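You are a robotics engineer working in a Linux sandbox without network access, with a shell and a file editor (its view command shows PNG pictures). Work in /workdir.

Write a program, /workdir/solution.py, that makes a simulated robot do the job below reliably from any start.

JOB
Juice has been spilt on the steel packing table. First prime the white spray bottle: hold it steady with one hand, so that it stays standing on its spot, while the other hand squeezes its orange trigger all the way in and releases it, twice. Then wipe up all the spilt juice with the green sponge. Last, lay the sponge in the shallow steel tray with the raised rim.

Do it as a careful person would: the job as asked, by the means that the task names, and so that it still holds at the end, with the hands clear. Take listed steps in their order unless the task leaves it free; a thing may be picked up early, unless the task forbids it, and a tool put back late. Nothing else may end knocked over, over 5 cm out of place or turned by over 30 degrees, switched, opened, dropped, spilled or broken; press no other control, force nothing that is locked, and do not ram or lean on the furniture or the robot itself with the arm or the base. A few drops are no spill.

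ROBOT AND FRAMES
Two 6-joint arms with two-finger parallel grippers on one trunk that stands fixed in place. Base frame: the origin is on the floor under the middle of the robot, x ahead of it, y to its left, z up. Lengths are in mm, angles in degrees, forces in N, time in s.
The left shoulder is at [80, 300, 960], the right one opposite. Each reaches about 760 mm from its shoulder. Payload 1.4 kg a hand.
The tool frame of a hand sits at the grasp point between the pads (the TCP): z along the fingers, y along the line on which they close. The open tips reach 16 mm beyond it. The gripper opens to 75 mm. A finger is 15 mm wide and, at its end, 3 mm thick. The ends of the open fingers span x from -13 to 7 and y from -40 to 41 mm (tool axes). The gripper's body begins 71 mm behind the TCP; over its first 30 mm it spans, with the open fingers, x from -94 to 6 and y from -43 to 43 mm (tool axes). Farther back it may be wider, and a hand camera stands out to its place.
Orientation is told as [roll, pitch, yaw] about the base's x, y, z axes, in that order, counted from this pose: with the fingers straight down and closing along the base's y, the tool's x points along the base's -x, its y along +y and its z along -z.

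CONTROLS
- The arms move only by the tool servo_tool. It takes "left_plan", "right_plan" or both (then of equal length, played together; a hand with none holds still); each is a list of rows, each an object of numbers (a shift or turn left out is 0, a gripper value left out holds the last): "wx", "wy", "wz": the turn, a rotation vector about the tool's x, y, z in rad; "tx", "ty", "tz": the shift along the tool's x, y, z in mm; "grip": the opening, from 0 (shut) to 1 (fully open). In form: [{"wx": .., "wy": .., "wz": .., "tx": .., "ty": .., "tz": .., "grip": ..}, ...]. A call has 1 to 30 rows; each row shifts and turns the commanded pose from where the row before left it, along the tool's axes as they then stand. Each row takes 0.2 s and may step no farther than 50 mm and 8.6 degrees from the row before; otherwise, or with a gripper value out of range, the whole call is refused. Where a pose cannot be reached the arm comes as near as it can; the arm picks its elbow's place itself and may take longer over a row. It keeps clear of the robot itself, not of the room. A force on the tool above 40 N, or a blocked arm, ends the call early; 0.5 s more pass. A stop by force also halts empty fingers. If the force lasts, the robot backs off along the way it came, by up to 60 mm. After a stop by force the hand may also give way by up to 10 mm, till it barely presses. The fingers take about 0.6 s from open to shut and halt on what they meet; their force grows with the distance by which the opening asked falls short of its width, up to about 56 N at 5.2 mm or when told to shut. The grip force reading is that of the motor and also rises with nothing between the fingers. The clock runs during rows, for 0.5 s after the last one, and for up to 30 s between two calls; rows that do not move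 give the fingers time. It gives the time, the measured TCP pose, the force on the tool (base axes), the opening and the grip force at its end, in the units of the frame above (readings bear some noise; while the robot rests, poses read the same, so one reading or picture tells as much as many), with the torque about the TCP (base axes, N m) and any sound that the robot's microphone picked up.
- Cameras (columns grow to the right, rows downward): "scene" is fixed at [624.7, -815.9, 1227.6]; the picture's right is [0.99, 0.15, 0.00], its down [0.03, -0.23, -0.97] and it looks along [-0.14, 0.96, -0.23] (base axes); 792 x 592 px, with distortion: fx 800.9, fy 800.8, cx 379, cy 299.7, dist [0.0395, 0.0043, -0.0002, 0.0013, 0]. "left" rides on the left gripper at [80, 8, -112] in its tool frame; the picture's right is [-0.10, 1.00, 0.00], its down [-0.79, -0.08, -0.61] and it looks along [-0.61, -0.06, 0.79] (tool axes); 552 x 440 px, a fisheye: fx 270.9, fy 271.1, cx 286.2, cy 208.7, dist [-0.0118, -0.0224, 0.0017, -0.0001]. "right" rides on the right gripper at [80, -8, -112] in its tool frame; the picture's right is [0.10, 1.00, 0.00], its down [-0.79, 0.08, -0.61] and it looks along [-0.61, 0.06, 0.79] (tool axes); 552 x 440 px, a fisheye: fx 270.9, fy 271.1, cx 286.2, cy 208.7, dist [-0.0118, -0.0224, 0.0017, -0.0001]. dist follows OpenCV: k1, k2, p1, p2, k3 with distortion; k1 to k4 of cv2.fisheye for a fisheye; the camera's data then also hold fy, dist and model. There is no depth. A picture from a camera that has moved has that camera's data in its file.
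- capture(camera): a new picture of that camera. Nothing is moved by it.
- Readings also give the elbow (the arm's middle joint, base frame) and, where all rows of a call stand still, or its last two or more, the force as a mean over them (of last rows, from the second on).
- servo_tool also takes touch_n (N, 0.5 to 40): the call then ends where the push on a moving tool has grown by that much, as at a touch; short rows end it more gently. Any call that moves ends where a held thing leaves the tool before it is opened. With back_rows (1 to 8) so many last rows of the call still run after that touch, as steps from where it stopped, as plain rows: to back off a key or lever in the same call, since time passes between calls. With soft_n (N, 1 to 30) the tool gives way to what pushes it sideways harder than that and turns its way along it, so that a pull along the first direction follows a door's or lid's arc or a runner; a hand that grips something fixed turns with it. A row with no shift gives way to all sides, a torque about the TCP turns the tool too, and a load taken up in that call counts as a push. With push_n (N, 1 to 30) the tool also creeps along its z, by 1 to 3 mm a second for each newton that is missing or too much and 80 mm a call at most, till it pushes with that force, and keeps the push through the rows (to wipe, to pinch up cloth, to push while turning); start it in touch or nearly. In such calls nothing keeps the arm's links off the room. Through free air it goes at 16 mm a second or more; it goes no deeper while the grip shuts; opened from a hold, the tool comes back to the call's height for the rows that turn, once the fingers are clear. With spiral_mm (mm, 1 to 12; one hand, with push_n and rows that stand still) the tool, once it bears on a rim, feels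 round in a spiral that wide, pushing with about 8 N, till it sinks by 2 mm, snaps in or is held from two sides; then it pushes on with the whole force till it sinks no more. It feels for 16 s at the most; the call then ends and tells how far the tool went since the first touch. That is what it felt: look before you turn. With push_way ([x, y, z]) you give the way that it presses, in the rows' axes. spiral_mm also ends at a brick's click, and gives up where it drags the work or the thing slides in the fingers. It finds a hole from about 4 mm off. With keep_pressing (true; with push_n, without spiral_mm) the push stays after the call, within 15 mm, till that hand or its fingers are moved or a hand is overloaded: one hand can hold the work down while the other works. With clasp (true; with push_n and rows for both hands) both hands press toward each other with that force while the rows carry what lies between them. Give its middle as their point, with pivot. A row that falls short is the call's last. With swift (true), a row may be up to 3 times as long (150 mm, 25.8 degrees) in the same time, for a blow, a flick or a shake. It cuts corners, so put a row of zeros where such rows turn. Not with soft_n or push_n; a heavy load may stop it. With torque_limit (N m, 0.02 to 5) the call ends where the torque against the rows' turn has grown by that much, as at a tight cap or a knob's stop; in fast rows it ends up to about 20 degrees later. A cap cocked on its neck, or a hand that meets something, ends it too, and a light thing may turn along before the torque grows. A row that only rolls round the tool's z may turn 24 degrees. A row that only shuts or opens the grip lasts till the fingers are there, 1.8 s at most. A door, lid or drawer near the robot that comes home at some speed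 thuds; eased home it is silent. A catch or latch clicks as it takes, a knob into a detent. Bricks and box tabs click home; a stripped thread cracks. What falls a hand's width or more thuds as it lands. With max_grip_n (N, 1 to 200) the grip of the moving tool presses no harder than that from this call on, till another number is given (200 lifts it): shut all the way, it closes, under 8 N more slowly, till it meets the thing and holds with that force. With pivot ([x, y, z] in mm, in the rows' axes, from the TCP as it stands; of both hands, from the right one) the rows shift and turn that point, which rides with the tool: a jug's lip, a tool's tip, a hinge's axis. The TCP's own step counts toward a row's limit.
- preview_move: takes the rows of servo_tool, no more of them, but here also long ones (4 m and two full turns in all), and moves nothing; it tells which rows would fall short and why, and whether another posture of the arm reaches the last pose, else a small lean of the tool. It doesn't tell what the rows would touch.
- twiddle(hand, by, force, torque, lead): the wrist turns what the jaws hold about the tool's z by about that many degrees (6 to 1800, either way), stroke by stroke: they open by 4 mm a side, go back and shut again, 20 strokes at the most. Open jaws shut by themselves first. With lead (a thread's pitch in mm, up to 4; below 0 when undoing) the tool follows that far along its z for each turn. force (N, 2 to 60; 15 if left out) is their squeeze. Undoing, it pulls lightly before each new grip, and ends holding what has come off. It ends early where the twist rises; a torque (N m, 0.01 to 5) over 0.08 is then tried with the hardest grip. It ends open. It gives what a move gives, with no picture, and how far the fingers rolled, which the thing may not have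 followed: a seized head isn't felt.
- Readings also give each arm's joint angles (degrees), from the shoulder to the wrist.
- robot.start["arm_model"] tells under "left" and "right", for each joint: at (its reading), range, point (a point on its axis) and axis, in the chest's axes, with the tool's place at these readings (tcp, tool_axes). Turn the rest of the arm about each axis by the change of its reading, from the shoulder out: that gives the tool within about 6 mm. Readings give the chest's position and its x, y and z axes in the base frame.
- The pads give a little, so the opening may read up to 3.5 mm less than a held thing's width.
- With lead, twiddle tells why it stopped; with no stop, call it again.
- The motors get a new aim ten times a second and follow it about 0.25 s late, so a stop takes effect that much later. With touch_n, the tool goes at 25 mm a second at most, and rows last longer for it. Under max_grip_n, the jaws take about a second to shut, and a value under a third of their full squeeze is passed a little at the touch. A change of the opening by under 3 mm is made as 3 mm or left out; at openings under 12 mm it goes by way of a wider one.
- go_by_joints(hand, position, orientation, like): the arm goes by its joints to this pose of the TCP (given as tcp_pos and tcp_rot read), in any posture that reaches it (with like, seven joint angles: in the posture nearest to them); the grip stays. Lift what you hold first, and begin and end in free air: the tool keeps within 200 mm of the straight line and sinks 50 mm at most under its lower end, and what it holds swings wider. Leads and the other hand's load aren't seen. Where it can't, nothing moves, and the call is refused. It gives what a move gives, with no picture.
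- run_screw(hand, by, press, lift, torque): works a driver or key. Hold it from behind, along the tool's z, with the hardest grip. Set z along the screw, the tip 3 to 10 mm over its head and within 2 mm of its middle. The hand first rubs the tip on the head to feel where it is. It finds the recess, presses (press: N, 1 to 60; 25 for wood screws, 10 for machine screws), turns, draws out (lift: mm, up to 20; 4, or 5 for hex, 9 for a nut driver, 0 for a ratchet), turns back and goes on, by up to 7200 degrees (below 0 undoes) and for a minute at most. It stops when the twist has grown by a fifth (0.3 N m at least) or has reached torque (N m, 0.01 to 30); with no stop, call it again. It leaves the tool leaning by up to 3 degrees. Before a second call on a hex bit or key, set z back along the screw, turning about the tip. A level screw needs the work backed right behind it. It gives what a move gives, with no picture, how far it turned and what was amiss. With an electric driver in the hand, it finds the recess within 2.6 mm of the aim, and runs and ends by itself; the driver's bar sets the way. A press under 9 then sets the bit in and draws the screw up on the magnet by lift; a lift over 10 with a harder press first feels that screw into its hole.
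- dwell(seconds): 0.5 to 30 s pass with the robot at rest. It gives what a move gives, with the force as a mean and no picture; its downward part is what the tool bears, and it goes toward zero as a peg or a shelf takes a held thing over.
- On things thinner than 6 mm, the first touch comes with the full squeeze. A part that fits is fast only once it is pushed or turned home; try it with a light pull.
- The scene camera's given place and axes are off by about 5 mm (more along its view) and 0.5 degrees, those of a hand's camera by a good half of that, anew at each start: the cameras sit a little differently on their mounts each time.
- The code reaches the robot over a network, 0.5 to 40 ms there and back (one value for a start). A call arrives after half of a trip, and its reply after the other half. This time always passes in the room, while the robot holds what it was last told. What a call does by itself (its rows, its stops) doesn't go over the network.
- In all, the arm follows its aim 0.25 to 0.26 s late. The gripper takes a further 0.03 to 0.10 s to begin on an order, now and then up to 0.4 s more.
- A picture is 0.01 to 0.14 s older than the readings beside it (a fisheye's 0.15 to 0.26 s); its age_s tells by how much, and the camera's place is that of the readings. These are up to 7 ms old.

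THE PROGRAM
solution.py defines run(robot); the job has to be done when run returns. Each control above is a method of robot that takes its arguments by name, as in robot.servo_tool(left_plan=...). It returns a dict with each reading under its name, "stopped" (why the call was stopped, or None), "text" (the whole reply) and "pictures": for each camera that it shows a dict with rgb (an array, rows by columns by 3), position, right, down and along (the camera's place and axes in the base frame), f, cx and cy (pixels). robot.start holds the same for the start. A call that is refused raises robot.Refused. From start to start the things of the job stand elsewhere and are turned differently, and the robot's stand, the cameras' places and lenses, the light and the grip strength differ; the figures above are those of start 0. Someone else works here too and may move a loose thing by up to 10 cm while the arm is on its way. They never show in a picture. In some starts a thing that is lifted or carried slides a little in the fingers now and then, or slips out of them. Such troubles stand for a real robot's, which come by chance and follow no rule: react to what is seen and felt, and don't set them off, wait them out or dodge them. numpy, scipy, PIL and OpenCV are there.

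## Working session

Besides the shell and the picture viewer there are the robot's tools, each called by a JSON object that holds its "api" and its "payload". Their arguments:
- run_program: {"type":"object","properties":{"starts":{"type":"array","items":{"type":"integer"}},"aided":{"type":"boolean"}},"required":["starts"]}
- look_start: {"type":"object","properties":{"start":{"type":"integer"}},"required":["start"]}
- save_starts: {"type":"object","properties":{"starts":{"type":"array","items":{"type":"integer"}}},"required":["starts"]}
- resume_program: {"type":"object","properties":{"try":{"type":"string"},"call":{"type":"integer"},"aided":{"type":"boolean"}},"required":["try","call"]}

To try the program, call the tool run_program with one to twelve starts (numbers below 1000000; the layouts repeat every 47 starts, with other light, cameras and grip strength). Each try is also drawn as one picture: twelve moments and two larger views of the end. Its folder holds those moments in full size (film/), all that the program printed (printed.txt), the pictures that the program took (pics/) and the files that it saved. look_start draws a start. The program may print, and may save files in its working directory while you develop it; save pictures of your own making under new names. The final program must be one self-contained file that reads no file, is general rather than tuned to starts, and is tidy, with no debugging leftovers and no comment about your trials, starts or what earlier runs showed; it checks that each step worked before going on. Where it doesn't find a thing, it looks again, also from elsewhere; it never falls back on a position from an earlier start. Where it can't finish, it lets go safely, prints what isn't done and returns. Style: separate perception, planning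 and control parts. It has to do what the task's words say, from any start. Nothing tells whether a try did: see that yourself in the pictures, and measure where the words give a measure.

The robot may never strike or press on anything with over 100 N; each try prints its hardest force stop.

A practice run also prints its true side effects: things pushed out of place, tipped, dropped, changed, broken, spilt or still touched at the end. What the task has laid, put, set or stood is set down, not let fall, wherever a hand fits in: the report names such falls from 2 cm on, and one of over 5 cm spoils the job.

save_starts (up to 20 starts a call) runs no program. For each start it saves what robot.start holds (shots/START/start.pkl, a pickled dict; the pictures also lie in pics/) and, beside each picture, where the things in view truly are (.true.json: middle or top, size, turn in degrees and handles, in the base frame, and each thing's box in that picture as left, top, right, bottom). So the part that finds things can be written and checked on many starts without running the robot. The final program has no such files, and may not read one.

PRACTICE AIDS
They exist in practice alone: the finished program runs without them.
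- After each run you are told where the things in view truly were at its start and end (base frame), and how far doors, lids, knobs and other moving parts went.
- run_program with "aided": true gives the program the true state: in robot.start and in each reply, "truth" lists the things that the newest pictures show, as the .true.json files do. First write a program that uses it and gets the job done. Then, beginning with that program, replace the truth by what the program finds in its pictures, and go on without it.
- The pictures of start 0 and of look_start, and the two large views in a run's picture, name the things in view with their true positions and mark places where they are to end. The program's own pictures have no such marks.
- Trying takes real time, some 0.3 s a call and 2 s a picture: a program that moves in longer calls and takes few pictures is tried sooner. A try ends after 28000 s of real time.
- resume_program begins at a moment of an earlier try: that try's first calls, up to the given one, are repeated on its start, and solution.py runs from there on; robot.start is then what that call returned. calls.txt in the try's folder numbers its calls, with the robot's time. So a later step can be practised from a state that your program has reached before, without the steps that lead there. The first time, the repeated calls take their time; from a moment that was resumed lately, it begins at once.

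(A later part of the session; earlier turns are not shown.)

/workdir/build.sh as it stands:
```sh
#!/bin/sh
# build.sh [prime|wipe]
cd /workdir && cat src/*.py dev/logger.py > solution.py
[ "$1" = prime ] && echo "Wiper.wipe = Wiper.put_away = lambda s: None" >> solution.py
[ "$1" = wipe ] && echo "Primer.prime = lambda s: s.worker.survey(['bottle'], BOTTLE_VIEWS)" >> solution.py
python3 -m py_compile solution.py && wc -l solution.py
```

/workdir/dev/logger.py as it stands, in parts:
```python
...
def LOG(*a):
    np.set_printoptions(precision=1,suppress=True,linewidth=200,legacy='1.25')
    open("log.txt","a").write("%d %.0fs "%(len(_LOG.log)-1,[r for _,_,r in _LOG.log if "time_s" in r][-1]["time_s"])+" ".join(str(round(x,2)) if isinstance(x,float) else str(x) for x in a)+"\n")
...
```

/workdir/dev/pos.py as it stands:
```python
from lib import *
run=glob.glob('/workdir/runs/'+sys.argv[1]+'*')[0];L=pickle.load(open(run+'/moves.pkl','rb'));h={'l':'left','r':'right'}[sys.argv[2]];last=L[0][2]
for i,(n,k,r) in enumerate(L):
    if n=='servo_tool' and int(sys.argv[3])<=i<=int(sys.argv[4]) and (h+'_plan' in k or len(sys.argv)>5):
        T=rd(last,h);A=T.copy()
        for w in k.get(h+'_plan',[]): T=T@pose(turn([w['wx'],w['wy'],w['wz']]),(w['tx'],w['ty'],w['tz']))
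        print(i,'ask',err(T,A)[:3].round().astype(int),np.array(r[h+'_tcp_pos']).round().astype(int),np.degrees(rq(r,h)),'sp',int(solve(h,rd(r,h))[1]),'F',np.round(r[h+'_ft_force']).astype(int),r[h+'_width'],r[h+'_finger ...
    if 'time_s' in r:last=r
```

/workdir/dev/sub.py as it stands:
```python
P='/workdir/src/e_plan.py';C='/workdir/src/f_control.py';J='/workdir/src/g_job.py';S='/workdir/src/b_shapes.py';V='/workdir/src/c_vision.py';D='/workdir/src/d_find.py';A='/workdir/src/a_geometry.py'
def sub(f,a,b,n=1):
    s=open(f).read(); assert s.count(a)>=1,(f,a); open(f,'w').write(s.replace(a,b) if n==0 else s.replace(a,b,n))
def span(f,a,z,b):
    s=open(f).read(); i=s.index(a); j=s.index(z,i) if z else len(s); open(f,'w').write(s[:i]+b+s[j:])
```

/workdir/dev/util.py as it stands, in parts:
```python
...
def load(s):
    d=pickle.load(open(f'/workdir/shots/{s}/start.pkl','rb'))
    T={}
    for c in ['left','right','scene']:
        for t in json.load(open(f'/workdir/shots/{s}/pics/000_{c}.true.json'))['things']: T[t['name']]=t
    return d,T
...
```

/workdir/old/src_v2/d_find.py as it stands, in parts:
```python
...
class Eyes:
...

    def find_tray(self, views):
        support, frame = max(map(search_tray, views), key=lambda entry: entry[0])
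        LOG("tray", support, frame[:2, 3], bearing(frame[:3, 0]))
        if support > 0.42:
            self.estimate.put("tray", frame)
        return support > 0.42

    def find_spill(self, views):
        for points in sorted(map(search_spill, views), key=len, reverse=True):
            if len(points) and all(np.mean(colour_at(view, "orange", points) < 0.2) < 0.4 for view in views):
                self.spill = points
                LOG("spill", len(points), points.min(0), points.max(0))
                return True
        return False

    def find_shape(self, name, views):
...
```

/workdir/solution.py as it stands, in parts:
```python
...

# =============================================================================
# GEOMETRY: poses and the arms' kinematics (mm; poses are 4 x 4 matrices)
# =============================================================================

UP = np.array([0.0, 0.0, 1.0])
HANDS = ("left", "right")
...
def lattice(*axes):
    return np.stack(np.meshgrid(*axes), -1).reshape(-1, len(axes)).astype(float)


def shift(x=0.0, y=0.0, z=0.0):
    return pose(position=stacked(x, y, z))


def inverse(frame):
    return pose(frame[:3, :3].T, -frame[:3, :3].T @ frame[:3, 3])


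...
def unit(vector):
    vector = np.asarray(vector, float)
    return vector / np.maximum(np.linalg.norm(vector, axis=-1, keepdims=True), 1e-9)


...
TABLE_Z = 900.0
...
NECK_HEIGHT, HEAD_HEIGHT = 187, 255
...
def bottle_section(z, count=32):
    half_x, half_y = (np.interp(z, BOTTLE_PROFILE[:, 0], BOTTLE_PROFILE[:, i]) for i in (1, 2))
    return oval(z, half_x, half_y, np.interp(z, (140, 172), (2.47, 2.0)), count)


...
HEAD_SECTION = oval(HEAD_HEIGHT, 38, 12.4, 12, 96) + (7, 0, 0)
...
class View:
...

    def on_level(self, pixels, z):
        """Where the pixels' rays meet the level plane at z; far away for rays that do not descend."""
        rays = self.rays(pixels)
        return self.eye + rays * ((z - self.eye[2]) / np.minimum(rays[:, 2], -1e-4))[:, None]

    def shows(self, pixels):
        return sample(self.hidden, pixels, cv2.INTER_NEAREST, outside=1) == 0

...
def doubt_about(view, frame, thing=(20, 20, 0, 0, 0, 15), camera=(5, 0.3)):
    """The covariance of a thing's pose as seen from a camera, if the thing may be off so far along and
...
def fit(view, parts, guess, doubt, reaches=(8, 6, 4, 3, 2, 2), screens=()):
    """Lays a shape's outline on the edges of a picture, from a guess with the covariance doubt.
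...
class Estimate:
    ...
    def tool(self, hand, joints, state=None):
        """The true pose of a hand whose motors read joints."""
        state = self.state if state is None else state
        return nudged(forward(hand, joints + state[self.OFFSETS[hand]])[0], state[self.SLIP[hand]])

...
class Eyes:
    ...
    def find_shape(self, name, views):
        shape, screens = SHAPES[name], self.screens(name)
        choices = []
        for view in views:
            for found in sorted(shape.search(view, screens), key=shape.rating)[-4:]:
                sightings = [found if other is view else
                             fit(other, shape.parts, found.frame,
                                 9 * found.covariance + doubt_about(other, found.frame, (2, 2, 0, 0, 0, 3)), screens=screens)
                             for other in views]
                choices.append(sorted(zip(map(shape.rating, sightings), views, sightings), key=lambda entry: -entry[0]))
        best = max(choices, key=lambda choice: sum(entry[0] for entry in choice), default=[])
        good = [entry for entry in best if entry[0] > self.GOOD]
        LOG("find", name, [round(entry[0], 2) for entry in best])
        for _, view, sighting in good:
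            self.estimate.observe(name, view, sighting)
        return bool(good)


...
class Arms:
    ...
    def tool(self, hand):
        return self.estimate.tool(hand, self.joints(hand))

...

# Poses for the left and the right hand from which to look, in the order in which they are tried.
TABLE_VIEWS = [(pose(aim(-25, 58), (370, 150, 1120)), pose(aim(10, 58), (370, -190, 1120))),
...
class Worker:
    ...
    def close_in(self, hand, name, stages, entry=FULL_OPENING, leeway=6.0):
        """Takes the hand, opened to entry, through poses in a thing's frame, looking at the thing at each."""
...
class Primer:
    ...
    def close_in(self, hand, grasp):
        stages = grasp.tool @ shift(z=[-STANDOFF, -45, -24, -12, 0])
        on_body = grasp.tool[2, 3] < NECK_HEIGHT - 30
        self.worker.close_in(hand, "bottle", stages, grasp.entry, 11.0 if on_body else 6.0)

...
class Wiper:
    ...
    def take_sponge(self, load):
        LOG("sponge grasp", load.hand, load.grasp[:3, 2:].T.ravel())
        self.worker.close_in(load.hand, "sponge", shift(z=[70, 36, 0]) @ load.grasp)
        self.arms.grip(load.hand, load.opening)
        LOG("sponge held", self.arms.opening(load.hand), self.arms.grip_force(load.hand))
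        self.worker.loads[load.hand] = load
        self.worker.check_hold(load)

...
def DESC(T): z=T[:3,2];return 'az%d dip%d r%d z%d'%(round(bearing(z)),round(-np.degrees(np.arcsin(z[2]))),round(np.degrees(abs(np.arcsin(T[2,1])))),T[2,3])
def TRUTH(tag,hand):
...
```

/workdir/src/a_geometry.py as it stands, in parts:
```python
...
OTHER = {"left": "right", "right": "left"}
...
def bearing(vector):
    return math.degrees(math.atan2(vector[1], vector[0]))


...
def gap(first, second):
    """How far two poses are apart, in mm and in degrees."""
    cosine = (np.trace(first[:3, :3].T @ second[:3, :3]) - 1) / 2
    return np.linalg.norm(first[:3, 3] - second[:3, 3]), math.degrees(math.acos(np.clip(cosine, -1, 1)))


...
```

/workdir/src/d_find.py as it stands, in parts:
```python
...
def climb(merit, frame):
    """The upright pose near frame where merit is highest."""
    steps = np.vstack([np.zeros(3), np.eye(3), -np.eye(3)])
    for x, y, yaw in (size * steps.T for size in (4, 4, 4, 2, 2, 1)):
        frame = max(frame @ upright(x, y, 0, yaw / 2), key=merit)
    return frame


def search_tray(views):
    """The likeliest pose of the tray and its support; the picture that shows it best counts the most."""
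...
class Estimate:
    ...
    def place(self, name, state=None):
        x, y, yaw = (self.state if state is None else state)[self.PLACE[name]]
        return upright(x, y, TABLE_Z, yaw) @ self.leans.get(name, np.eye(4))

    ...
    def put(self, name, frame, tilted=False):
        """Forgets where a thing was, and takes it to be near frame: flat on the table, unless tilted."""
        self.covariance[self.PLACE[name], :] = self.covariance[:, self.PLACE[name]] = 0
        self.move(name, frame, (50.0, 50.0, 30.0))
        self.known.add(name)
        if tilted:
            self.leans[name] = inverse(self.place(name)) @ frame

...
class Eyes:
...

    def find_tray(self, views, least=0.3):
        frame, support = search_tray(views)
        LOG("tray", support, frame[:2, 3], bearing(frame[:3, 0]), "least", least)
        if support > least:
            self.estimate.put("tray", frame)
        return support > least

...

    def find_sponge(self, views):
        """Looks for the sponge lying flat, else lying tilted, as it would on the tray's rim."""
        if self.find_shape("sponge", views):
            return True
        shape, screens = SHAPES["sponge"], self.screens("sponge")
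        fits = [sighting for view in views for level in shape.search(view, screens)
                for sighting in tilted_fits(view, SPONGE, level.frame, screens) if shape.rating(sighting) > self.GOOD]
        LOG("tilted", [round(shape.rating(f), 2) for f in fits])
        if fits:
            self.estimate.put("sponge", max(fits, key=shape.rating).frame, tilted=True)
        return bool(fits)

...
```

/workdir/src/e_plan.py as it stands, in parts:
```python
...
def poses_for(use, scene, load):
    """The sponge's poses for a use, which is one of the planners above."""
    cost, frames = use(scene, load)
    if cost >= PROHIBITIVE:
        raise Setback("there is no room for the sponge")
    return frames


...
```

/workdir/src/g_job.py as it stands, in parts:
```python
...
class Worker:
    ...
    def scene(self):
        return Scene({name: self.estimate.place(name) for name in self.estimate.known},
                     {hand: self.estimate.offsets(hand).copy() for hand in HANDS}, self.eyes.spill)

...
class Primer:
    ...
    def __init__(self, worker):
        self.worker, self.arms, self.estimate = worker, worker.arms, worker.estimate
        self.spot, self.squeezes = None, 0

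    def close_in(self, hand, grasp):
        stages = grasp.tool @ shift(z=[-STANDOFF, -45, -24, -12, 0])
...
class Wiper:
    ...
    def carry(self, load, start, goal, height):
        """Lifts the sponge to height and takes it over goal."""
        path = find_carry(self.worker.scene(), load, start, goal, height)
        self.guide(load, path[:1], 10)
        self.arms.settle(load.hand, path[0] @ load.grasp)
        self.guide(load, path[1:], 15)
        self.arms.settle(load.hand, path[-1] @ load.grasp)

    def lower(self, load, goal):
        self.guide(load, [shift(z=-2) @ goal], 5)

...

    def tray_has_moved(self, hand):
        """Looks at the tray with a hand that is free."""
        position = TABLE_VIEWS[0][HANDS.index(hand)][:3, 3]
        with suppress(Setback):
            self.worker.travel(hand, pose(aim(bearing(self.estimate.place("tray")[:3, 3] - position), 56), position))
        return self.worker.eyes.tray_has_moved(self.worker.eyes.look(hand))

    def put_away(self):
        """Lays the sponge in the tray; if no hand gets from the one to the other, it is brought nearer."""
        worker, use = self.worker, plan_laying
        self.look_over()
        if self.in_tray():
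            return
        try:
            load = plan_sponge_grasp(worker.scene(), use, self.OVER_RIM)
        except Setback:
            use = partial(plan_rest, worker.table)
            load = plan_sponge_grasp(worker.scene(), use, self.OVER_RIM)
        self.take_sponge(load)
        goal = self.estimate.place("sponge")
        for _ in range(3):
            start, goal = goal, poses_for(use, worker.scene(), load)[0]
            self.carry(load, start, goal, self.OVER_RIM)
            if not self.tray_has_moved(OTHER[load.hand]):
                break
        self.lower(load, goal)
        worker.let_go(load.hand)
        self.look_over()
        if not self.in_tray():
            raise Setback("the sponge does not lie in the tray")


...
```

View /tmp/v.png

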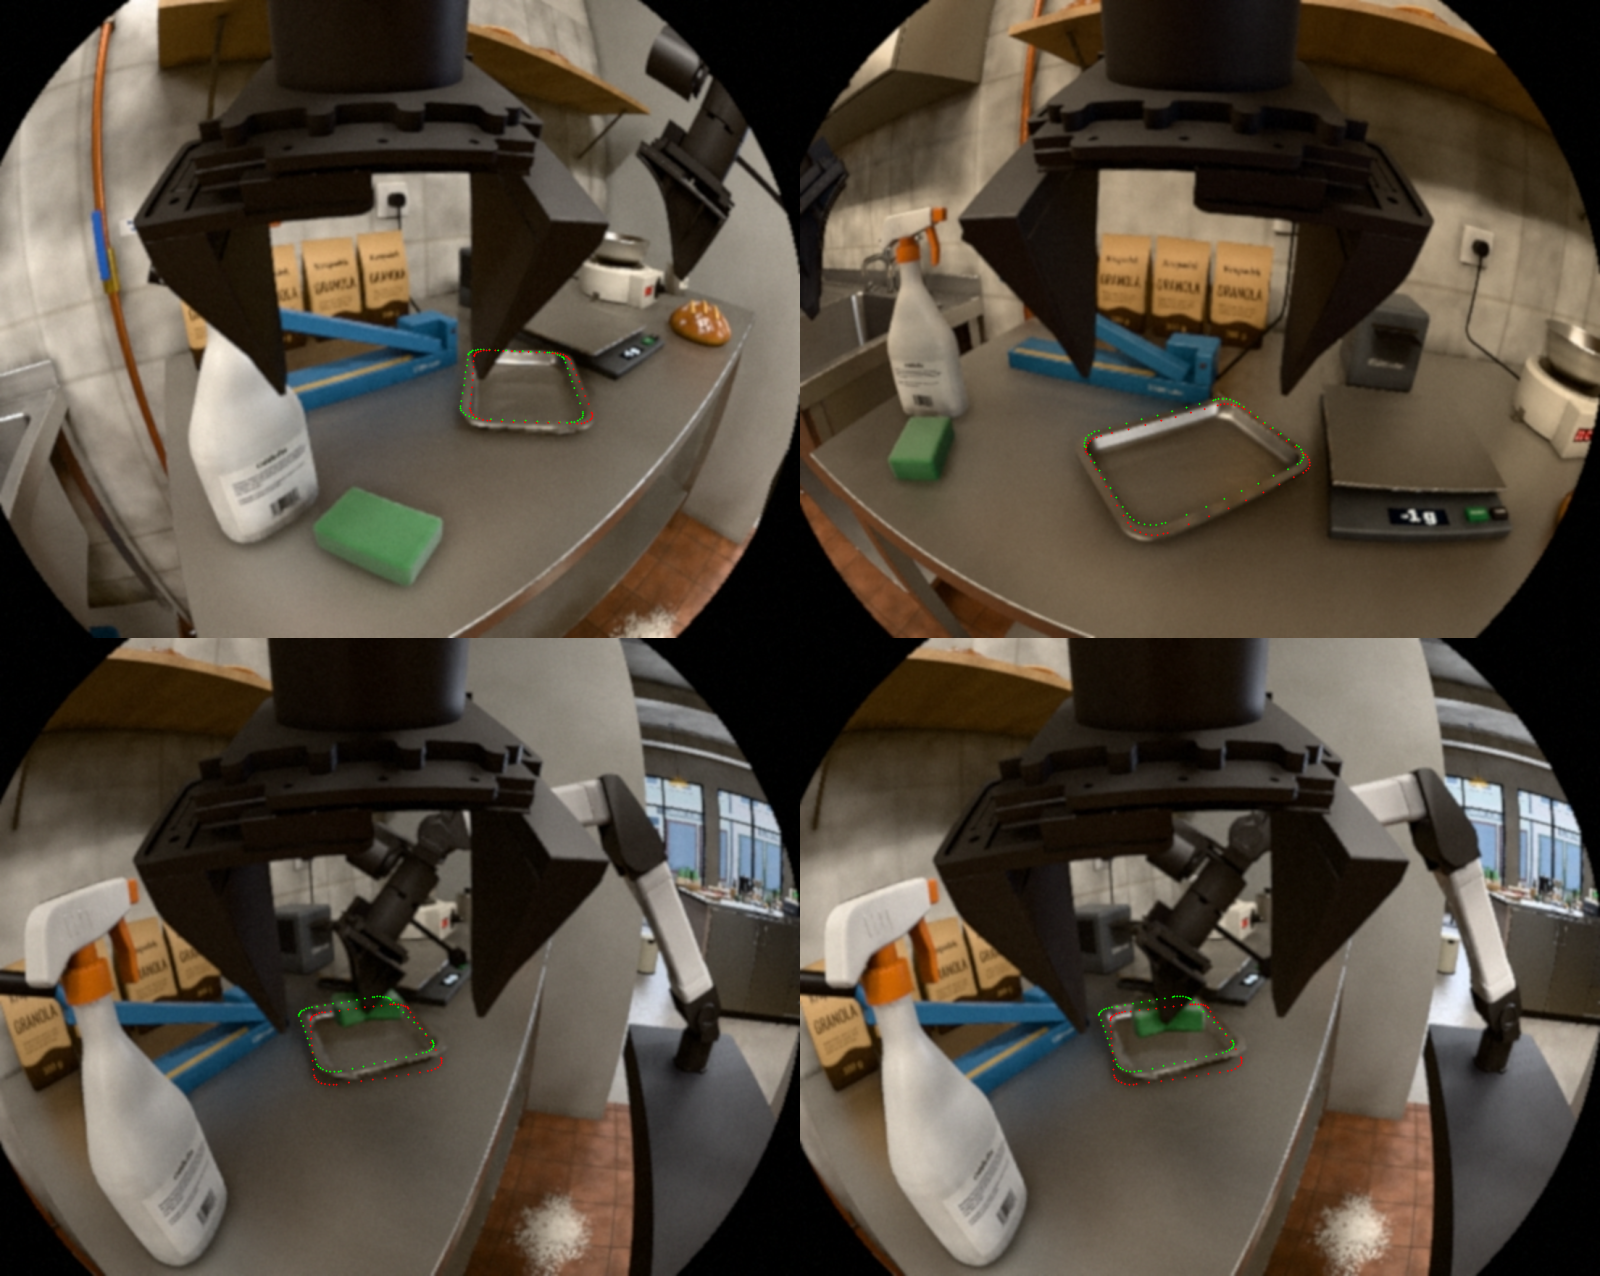

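```bash
cd /workdir/dev && export OMP_NUM_THREADS=1 OPENBLAS_NUM_THREADS=1; python3 - <<'E'
from sub import *
span(D,'    def find_tray(self','    def find_sponge','''    def find_tray(self, views):
        frame, support = search_tray(views)
        LOG("tray", support, frame[:2, 3], bearing(frame[:3, 0]))
        if support > 0.3:
            self.estimate.put("tray", frame)
        return support > 0.3

    def tray_seems_moved(self, view):
        """Tells whether a picture shows the tray clearly better elsewhere than where it was."""
        expected, support = self.estimate.place("tray"), partial(tray_support, view)
        frame, best = search_tray([view])
        LOG("tray check", best, support(climb(support, expected)), gap(expected, frame)[0])
        return best > max(support(climb(support, expected)) + 0.07, 0.24) and gap(expected, frame)[0] > 15

''')
sub(J,'def tray_has_moved(self, hand):','def tray_seems_moved(self, hand):')
sub(J,'self.worker.eyes.tray_has_moved(','self.worker.eyes.tray_seems_moved(')
span(J,'''        goal = self.estimate.place("sponge")
        for _ in range(3):''','        self.lower(load, goal)','''        start, goal = self.estimate.place("sponge"), poses_for(use, worker.scene(), load)[0]
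        self.carry(load, start, goal, self.OVER_RIM)
        if not self.warned and self.tray_seems_moved(OTHER[load.hand]):
            print("The tray seems to have moved; the sponge is put back for a clear look at it.")
            self.carry(load, goal, start, self.OVER_RIM)
            self.warned, goal = True, start
''')
sub(J,'''        self.worker, self.arms, self.estimate = worker, worker.arms, worker.estimate

    def take_sponge''','''        self.worker, self.arms, self.estimate = worker, worker.arms, worker.estimate
        self.warned = False

    def take_sponge''')
E
python3 pos.py 028_start333 r 143 168; cd ..; ./build.sh
```

```text
144 ask [  73  319 -119] [ 454  126 1002] [ 49.4  48.5  37.4  54.1 102.6  19.6] sp 10 F [-5 -6 -2] 74.9 0.1 
146 ask [ -2   3 -33] [453 129 957] [ 49.7  47.2  49.7  44.6 102.7  19.8] sp 25 F [6 5 1] 74.9 0.0 
147 ask [ 5  0 13] [455 129 965] [ 49.4  46.9  48.6  45.  102.2  19.8] sp 24 F [-1 -1 -2] 74.9 0.0 
148 ask [2 3 2] [459 134 973] [ 49.3  46.9  47.7  44.  101.9  19.8] sp 22 F [-3 -4 -1] 74.9 0.1 
149 ask [-8 -6 -6] [452 130 970] [ 49.4  46.8  47.6  46.2 101.3  19.7] sp 22 F [4 6 2] 74.9 0.0 
150 ask [  2   2 -20] [453 131 965] [ 49.6  47.2  47.9  45.7 102.2  19.9] sp 22 F [ 0 -1  2] 74.9 0.1 
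152 ask [5 2 4] [454 130 962] [ 49.6  47.6  47.9  45.6 102.2  19.8] sp 22 F [-4 -6 -3] 74.9 0.2 
153 ask [2 1 1] [458 135 964] [ 49.6  48.5  46.2  45.2 102.4  19.7] sp 20 F [2 3 2] 74.9 0.2 
154 ask [-4 -5 -4] [453 130 958] [ 49.7  48.6  46.7  46.8 102.5  19.6] sp 21 F [7 8 3] 74.9 0.0 
155 ask [ 3  1 15] [455 130 960] [ 49.5  47.9  48.   45.2 102.5  19.9] sp 22 F [3 5 0] 74.9 0.1 
156 ask [-2  3  9] [455 131 970] [ 49.5  47.2  47.2  45.8 102.1  19.9] sp 22 F [-1 -3 -2] 74.9 0.0 
157 ask [  1   1 -18] [456 133 966] [ 49.6  47.3  48.   44.6 102.5  19.7] sp 22 F [0 1 1] 74.9 0.0 
158 ask [-4 -2 -3] [453 130 964] [ 49.6  47.3  48.1  45.6 102.2  19.5] sp 22 F [-3 -5 -1] 74.9 0.0 
159 ask [4 3 3] [456 133 965] [ 49.6  47.6  47.6  44.8 102.3  19.6] sp 22 F [-2 -3  0] 74.9 0.0 
160 ask [ -2  -3 -30] [455 131 926] [ 49.6  47.1  57.   36.8 102.6  19.7] sp 36 F [1 2 0] 74.9 0.0 
161 ask [0 2 1] [456 133 927] [ 49.6  47.1  57.1  36.3 102.4  19.8] sp 36 F [4 4 1] 74.9 0.1 
163 ask [ 1 -1  8] [456 131 932] [ 49.5  47.1  55.9  37.7 102.4  19.8] sp 34 F [ 0 -1 -2] 74.9 0.1 
164 ask [-1  0  0] [454 133 931] [ 49.6  47.1  55.9  37.7 101.8  19.8] sp 34 F [1 0 0] 74.9 0.0 
165 ask [ 2 -2  0] [456 132 932] [ 49.5  47.1  55.9  37.7 102.2  19.8] sp 34 F [ 4  4 -1] 74.9 0.1 
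166 ask [0 0 0] [457 132 936] [ 49.6  46.7  55.9  37.6 102.6  19.7] sp 34 F [3 4 1] 33.3 7.7 
167 ask [-1  0 17] [456 131 962] [ 49.4  47.6  48.2  44.9 102.1  19.8] sp 22 F [-4 -6 -2] 33.3 7.1 
168 ask [-2  2  4] [455 132 963] [ 49.7  48.6  45.8  46.7 102.4  19.8] sp 19 F [-6 -6 -2] 33.3 7.1 
2084 solution.py
```

```bash
cd /workdir/dev && export OMP_NUM_THREADS=1 OPENBLAS_NUM_THREADS=1; python3 - <<'E'
from sub import *
sub(J,'self.worker.close_in(load.hand, "sponge", shift(z=[70, 36, 0]) @ load.grasp)','self.worker.close_in(load.hand, "sponge", shift(z=[70, 36, 0]) @ load.grasp, leeway=9.0)')
span(V,'    def on_level(self','    def shows(self','')
s=open(A).read()
open(A,'w').write('''"""Primes the spray bottle, wipes up the spilt juice with the sponge and lays the sponge in the tray.

Geometry, shapes: poses, the arms' kinematics and models of the things and of the hand.
Perception:       fits those models to the hand cameras' pictures; a filter follows the things' places
                  and the errors of the arms' readings.
Planning:         chooses hands, grasps, wiping strokes and clear ways.
Control:          takes the soft arms to true poses.
The job:          the steps in their order, each checked and tried again after a setback.
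"""
'''+s)
sub(J,'''# Poses for the left and the right hand''','''# =============================================================================
# THE JOB
# =============================================================================

# Poses for the left and the right hand''')
E
cd .. && cat > final.sh <<'E'
#!/bin/sh
# the finished program: the sources without the logging calls
cd /workdir && cat src/*.py | grep -vE '^\s*(LOG|TRUTH)\(' > solution.py
python3 -m py_compile solution.py && wc -l solution.py && ! grep -nE 'LOG|TRUTH|DESC|pickle|open\(' solution.py
E
chmod +x final.sh && ./final.sh; awk 'length>120{print FILENAME":"FNR": "length": "$0}' solution.py; python3 - <<'E'
import ast,re
s=open('/workdir/solution.py').read();t=ast.parse(s)
names=[]
for n in ast.walk(t):
    if isinstance(n,(ast.FunctionDef,ast.ClassDef)): names.append(n.name)
    elif isinstance(n,ast.Name) and isinstance(n.ctx,ast.Store) and n.id.isupper(): names.append(n.id)
    elif isinstance(n,ast.alias): names.append(n.asname or n.name)
print('unused',[n for n in set(names) if len(re.findall(r'\b'+n+r'\b',s))<2])
for f in ast.walk(t):
    if isinstance(f,ast.FunctionDef):
        st={n.id for n in ast.walk(f) if isinstance(n,ast.Name) and isinstance(n.ctx,ast.Store)}|{a.arg for a in f.args.args}
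        ld={n.id for n in ast.walk(f) if isinstance(n,ast.Name) and isinstance(n.ctx,ast.Load)}
        if st-ld-{'_','self'}: print(f.name,st-ld)
E
```

```text
2026 solution.py
solution.py:276: 121:     centres = np.array([(1, 1, 0), (-1, 1, 0), (-1, -1, 0), (1, -1, 0)]) * (half_x - radius, half_y - radius, 0) + z * UP
solution.py:362: 121:         self.hidden = (np.hypot(columns - self.centre[0], rows - self.centre[1]) > 1.03 * self.focal[0]).astype(np.uint8)
solution.py:660: 122:     shifts = lattice(steps, steps, np.arange(-12, 13, 4)) @ np.array([across, unit(np.cross(across, sight)), unit(sight)])
solution.py:1019: 125:                                  9 * found.covariance + doubt_about(other, found.frame, (2, 2, 0, 0, 0, 3)), screens=screens)
solution.py:1186: 122:     sections = np.array([HEAD_SECTION if z == HEAD_HEIGHT else bottle_section(z - 6, len(HEAD_SECTION)) for z in heights])
solution.py:1381: 123:             cost = np.mean(costs) + abs(aside) / 10 + (np.clip(24 - cover.min(), 0, 30) / 5) ** 2 + 40 * np.mean(cover < 8)
solution.py:1473: 125:     ends = np.array([(*end[:2, 3], bearing(start[:3, 0]) + bearing((inverse(start) @ end)[:3, 0])) for end in (start, goal)])
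solution.py:1919: 129:             self.worker.ways_out[load.hand] = shift(z=TABLE_Z + 95 - self.arms.tool(load.hand)[2, 3]) @ self.arms.tool(load.hand)
unused ['__call__']
```

```bash
cd /workdir/dev && export OMP_NUM_THREADS=1 OPENBLAS_NUM_THREADS=1; python3 - <<'E'
from sub import *
sub(S,'''    centres = np.array([(1, 1, 0), (-1, 1, 0), (-1, -1, 0), (1, -1, 0)]) * (half_x - radius, half_y - radius, 0) + z * UP
''','''    centres = np.array([(1, 1, 1), (-1, 1, 1), (-1, -1, 1), (1, -1, 1)]) * (half_x - radius, half_y - radius, z)
''')
sub(V,'''        self.hidden = (np.hypot(columns - self.centre[0], rows - self.centre[1]) > 1.03 * self.focal[0]).astype(np.uint8)''','''        self.hidden = np.uint8(np.hypot(columns - self.centre[0], rows - self.centre[1]) > 1.03 * self.focal[0])''')
sub(D,'''    shifts = lattice(steps, steps, np.arange(-12, 13, 4)) @ np.array([across, unit(np.cross(across, sight)), unit(sight)])''','''    shifts = lattice(steps, steps, np.arange(-12, 13, 4)) @ unit([across, np.cross(across, sight), sight])''')
span(D,'''                sightings = [found if other is view else''','''                choices.append(sorted(zip''','''                doubts = [9 * found.covariance + doubt_about(other, found.frame, (2, 2, 0, 0, 0, 3)) for other in views]
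                sightings = [found if other is view else fit(other, shape.parts, found.frame, doubt, screens=screens)
                             for other, doubt in zip(views, doubts)]
''')
sub(P,'''    sections = np.array([HEAD_SECTION if z == HEAD_HEIGHT else bottle_section(z - 6, len(HEAD_SECTION)) for z in heights])
    rim = sections[level.astype(int)]''','''    sections = [HEAD_SECTION if z == HEAD_HEIGHT else bottle_section(z - 6, len(HEAD_SECTION)) for z in heights]
    rim = np.array(sections)[level.astype(int)]''')
sub(P,'''            cost = np.mean(costs) + abs(aside) / 10 + (np.clip(24 - cover.min(), 0, 30) / 5) ** 2 + 40 * np.mean(cover < 8)
            choices.append((cost, list(frame @ shift(*np.transpose(path)))))''','''            missed = (np.clip(24 - cover.min(), 0, 30) / 5) ** 2 + 40 * np.mean(cover < 8)
            choices.append((np.mean(costs) + abs(aside) / 10 + missed, list(frame @ shift(*np.transpose(path)))))''')
sub(P,'''    ends = np.array([(*end[:2, 3], bearing(start[:3, 0]) + bearing((inverse(start) @ end)[:3, 0])) for end in (start, goal)])
''','''    yaw = bearing(start[:3, 0])
    ends = np.array([(*start[:2, 3], yaw), (*goal[:2, 3], yaw + bearing((inverse(start) @ goal)[:3, 0]))])
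''')
sub(J,'''            self.worker.ways_out[load.hand] = shift(z=TABLE_Z + 95 - self.arms.tool(load.hand)[2, 3]) @ self.arms.tool(load.hand)
''','''            tool = self.arms.tool(load.hand)
            self.worker.ways_out[load.hand] = shift(z=TABLE_Z + 95 - tool[2, 3]) @ tool
''')
E
cd ..; ./final.sh; awk 'length>120{print FNR": "length": "$0}' solution.py; ./build.sh
```

```text
2027 solution.py
2093 solution.py
```

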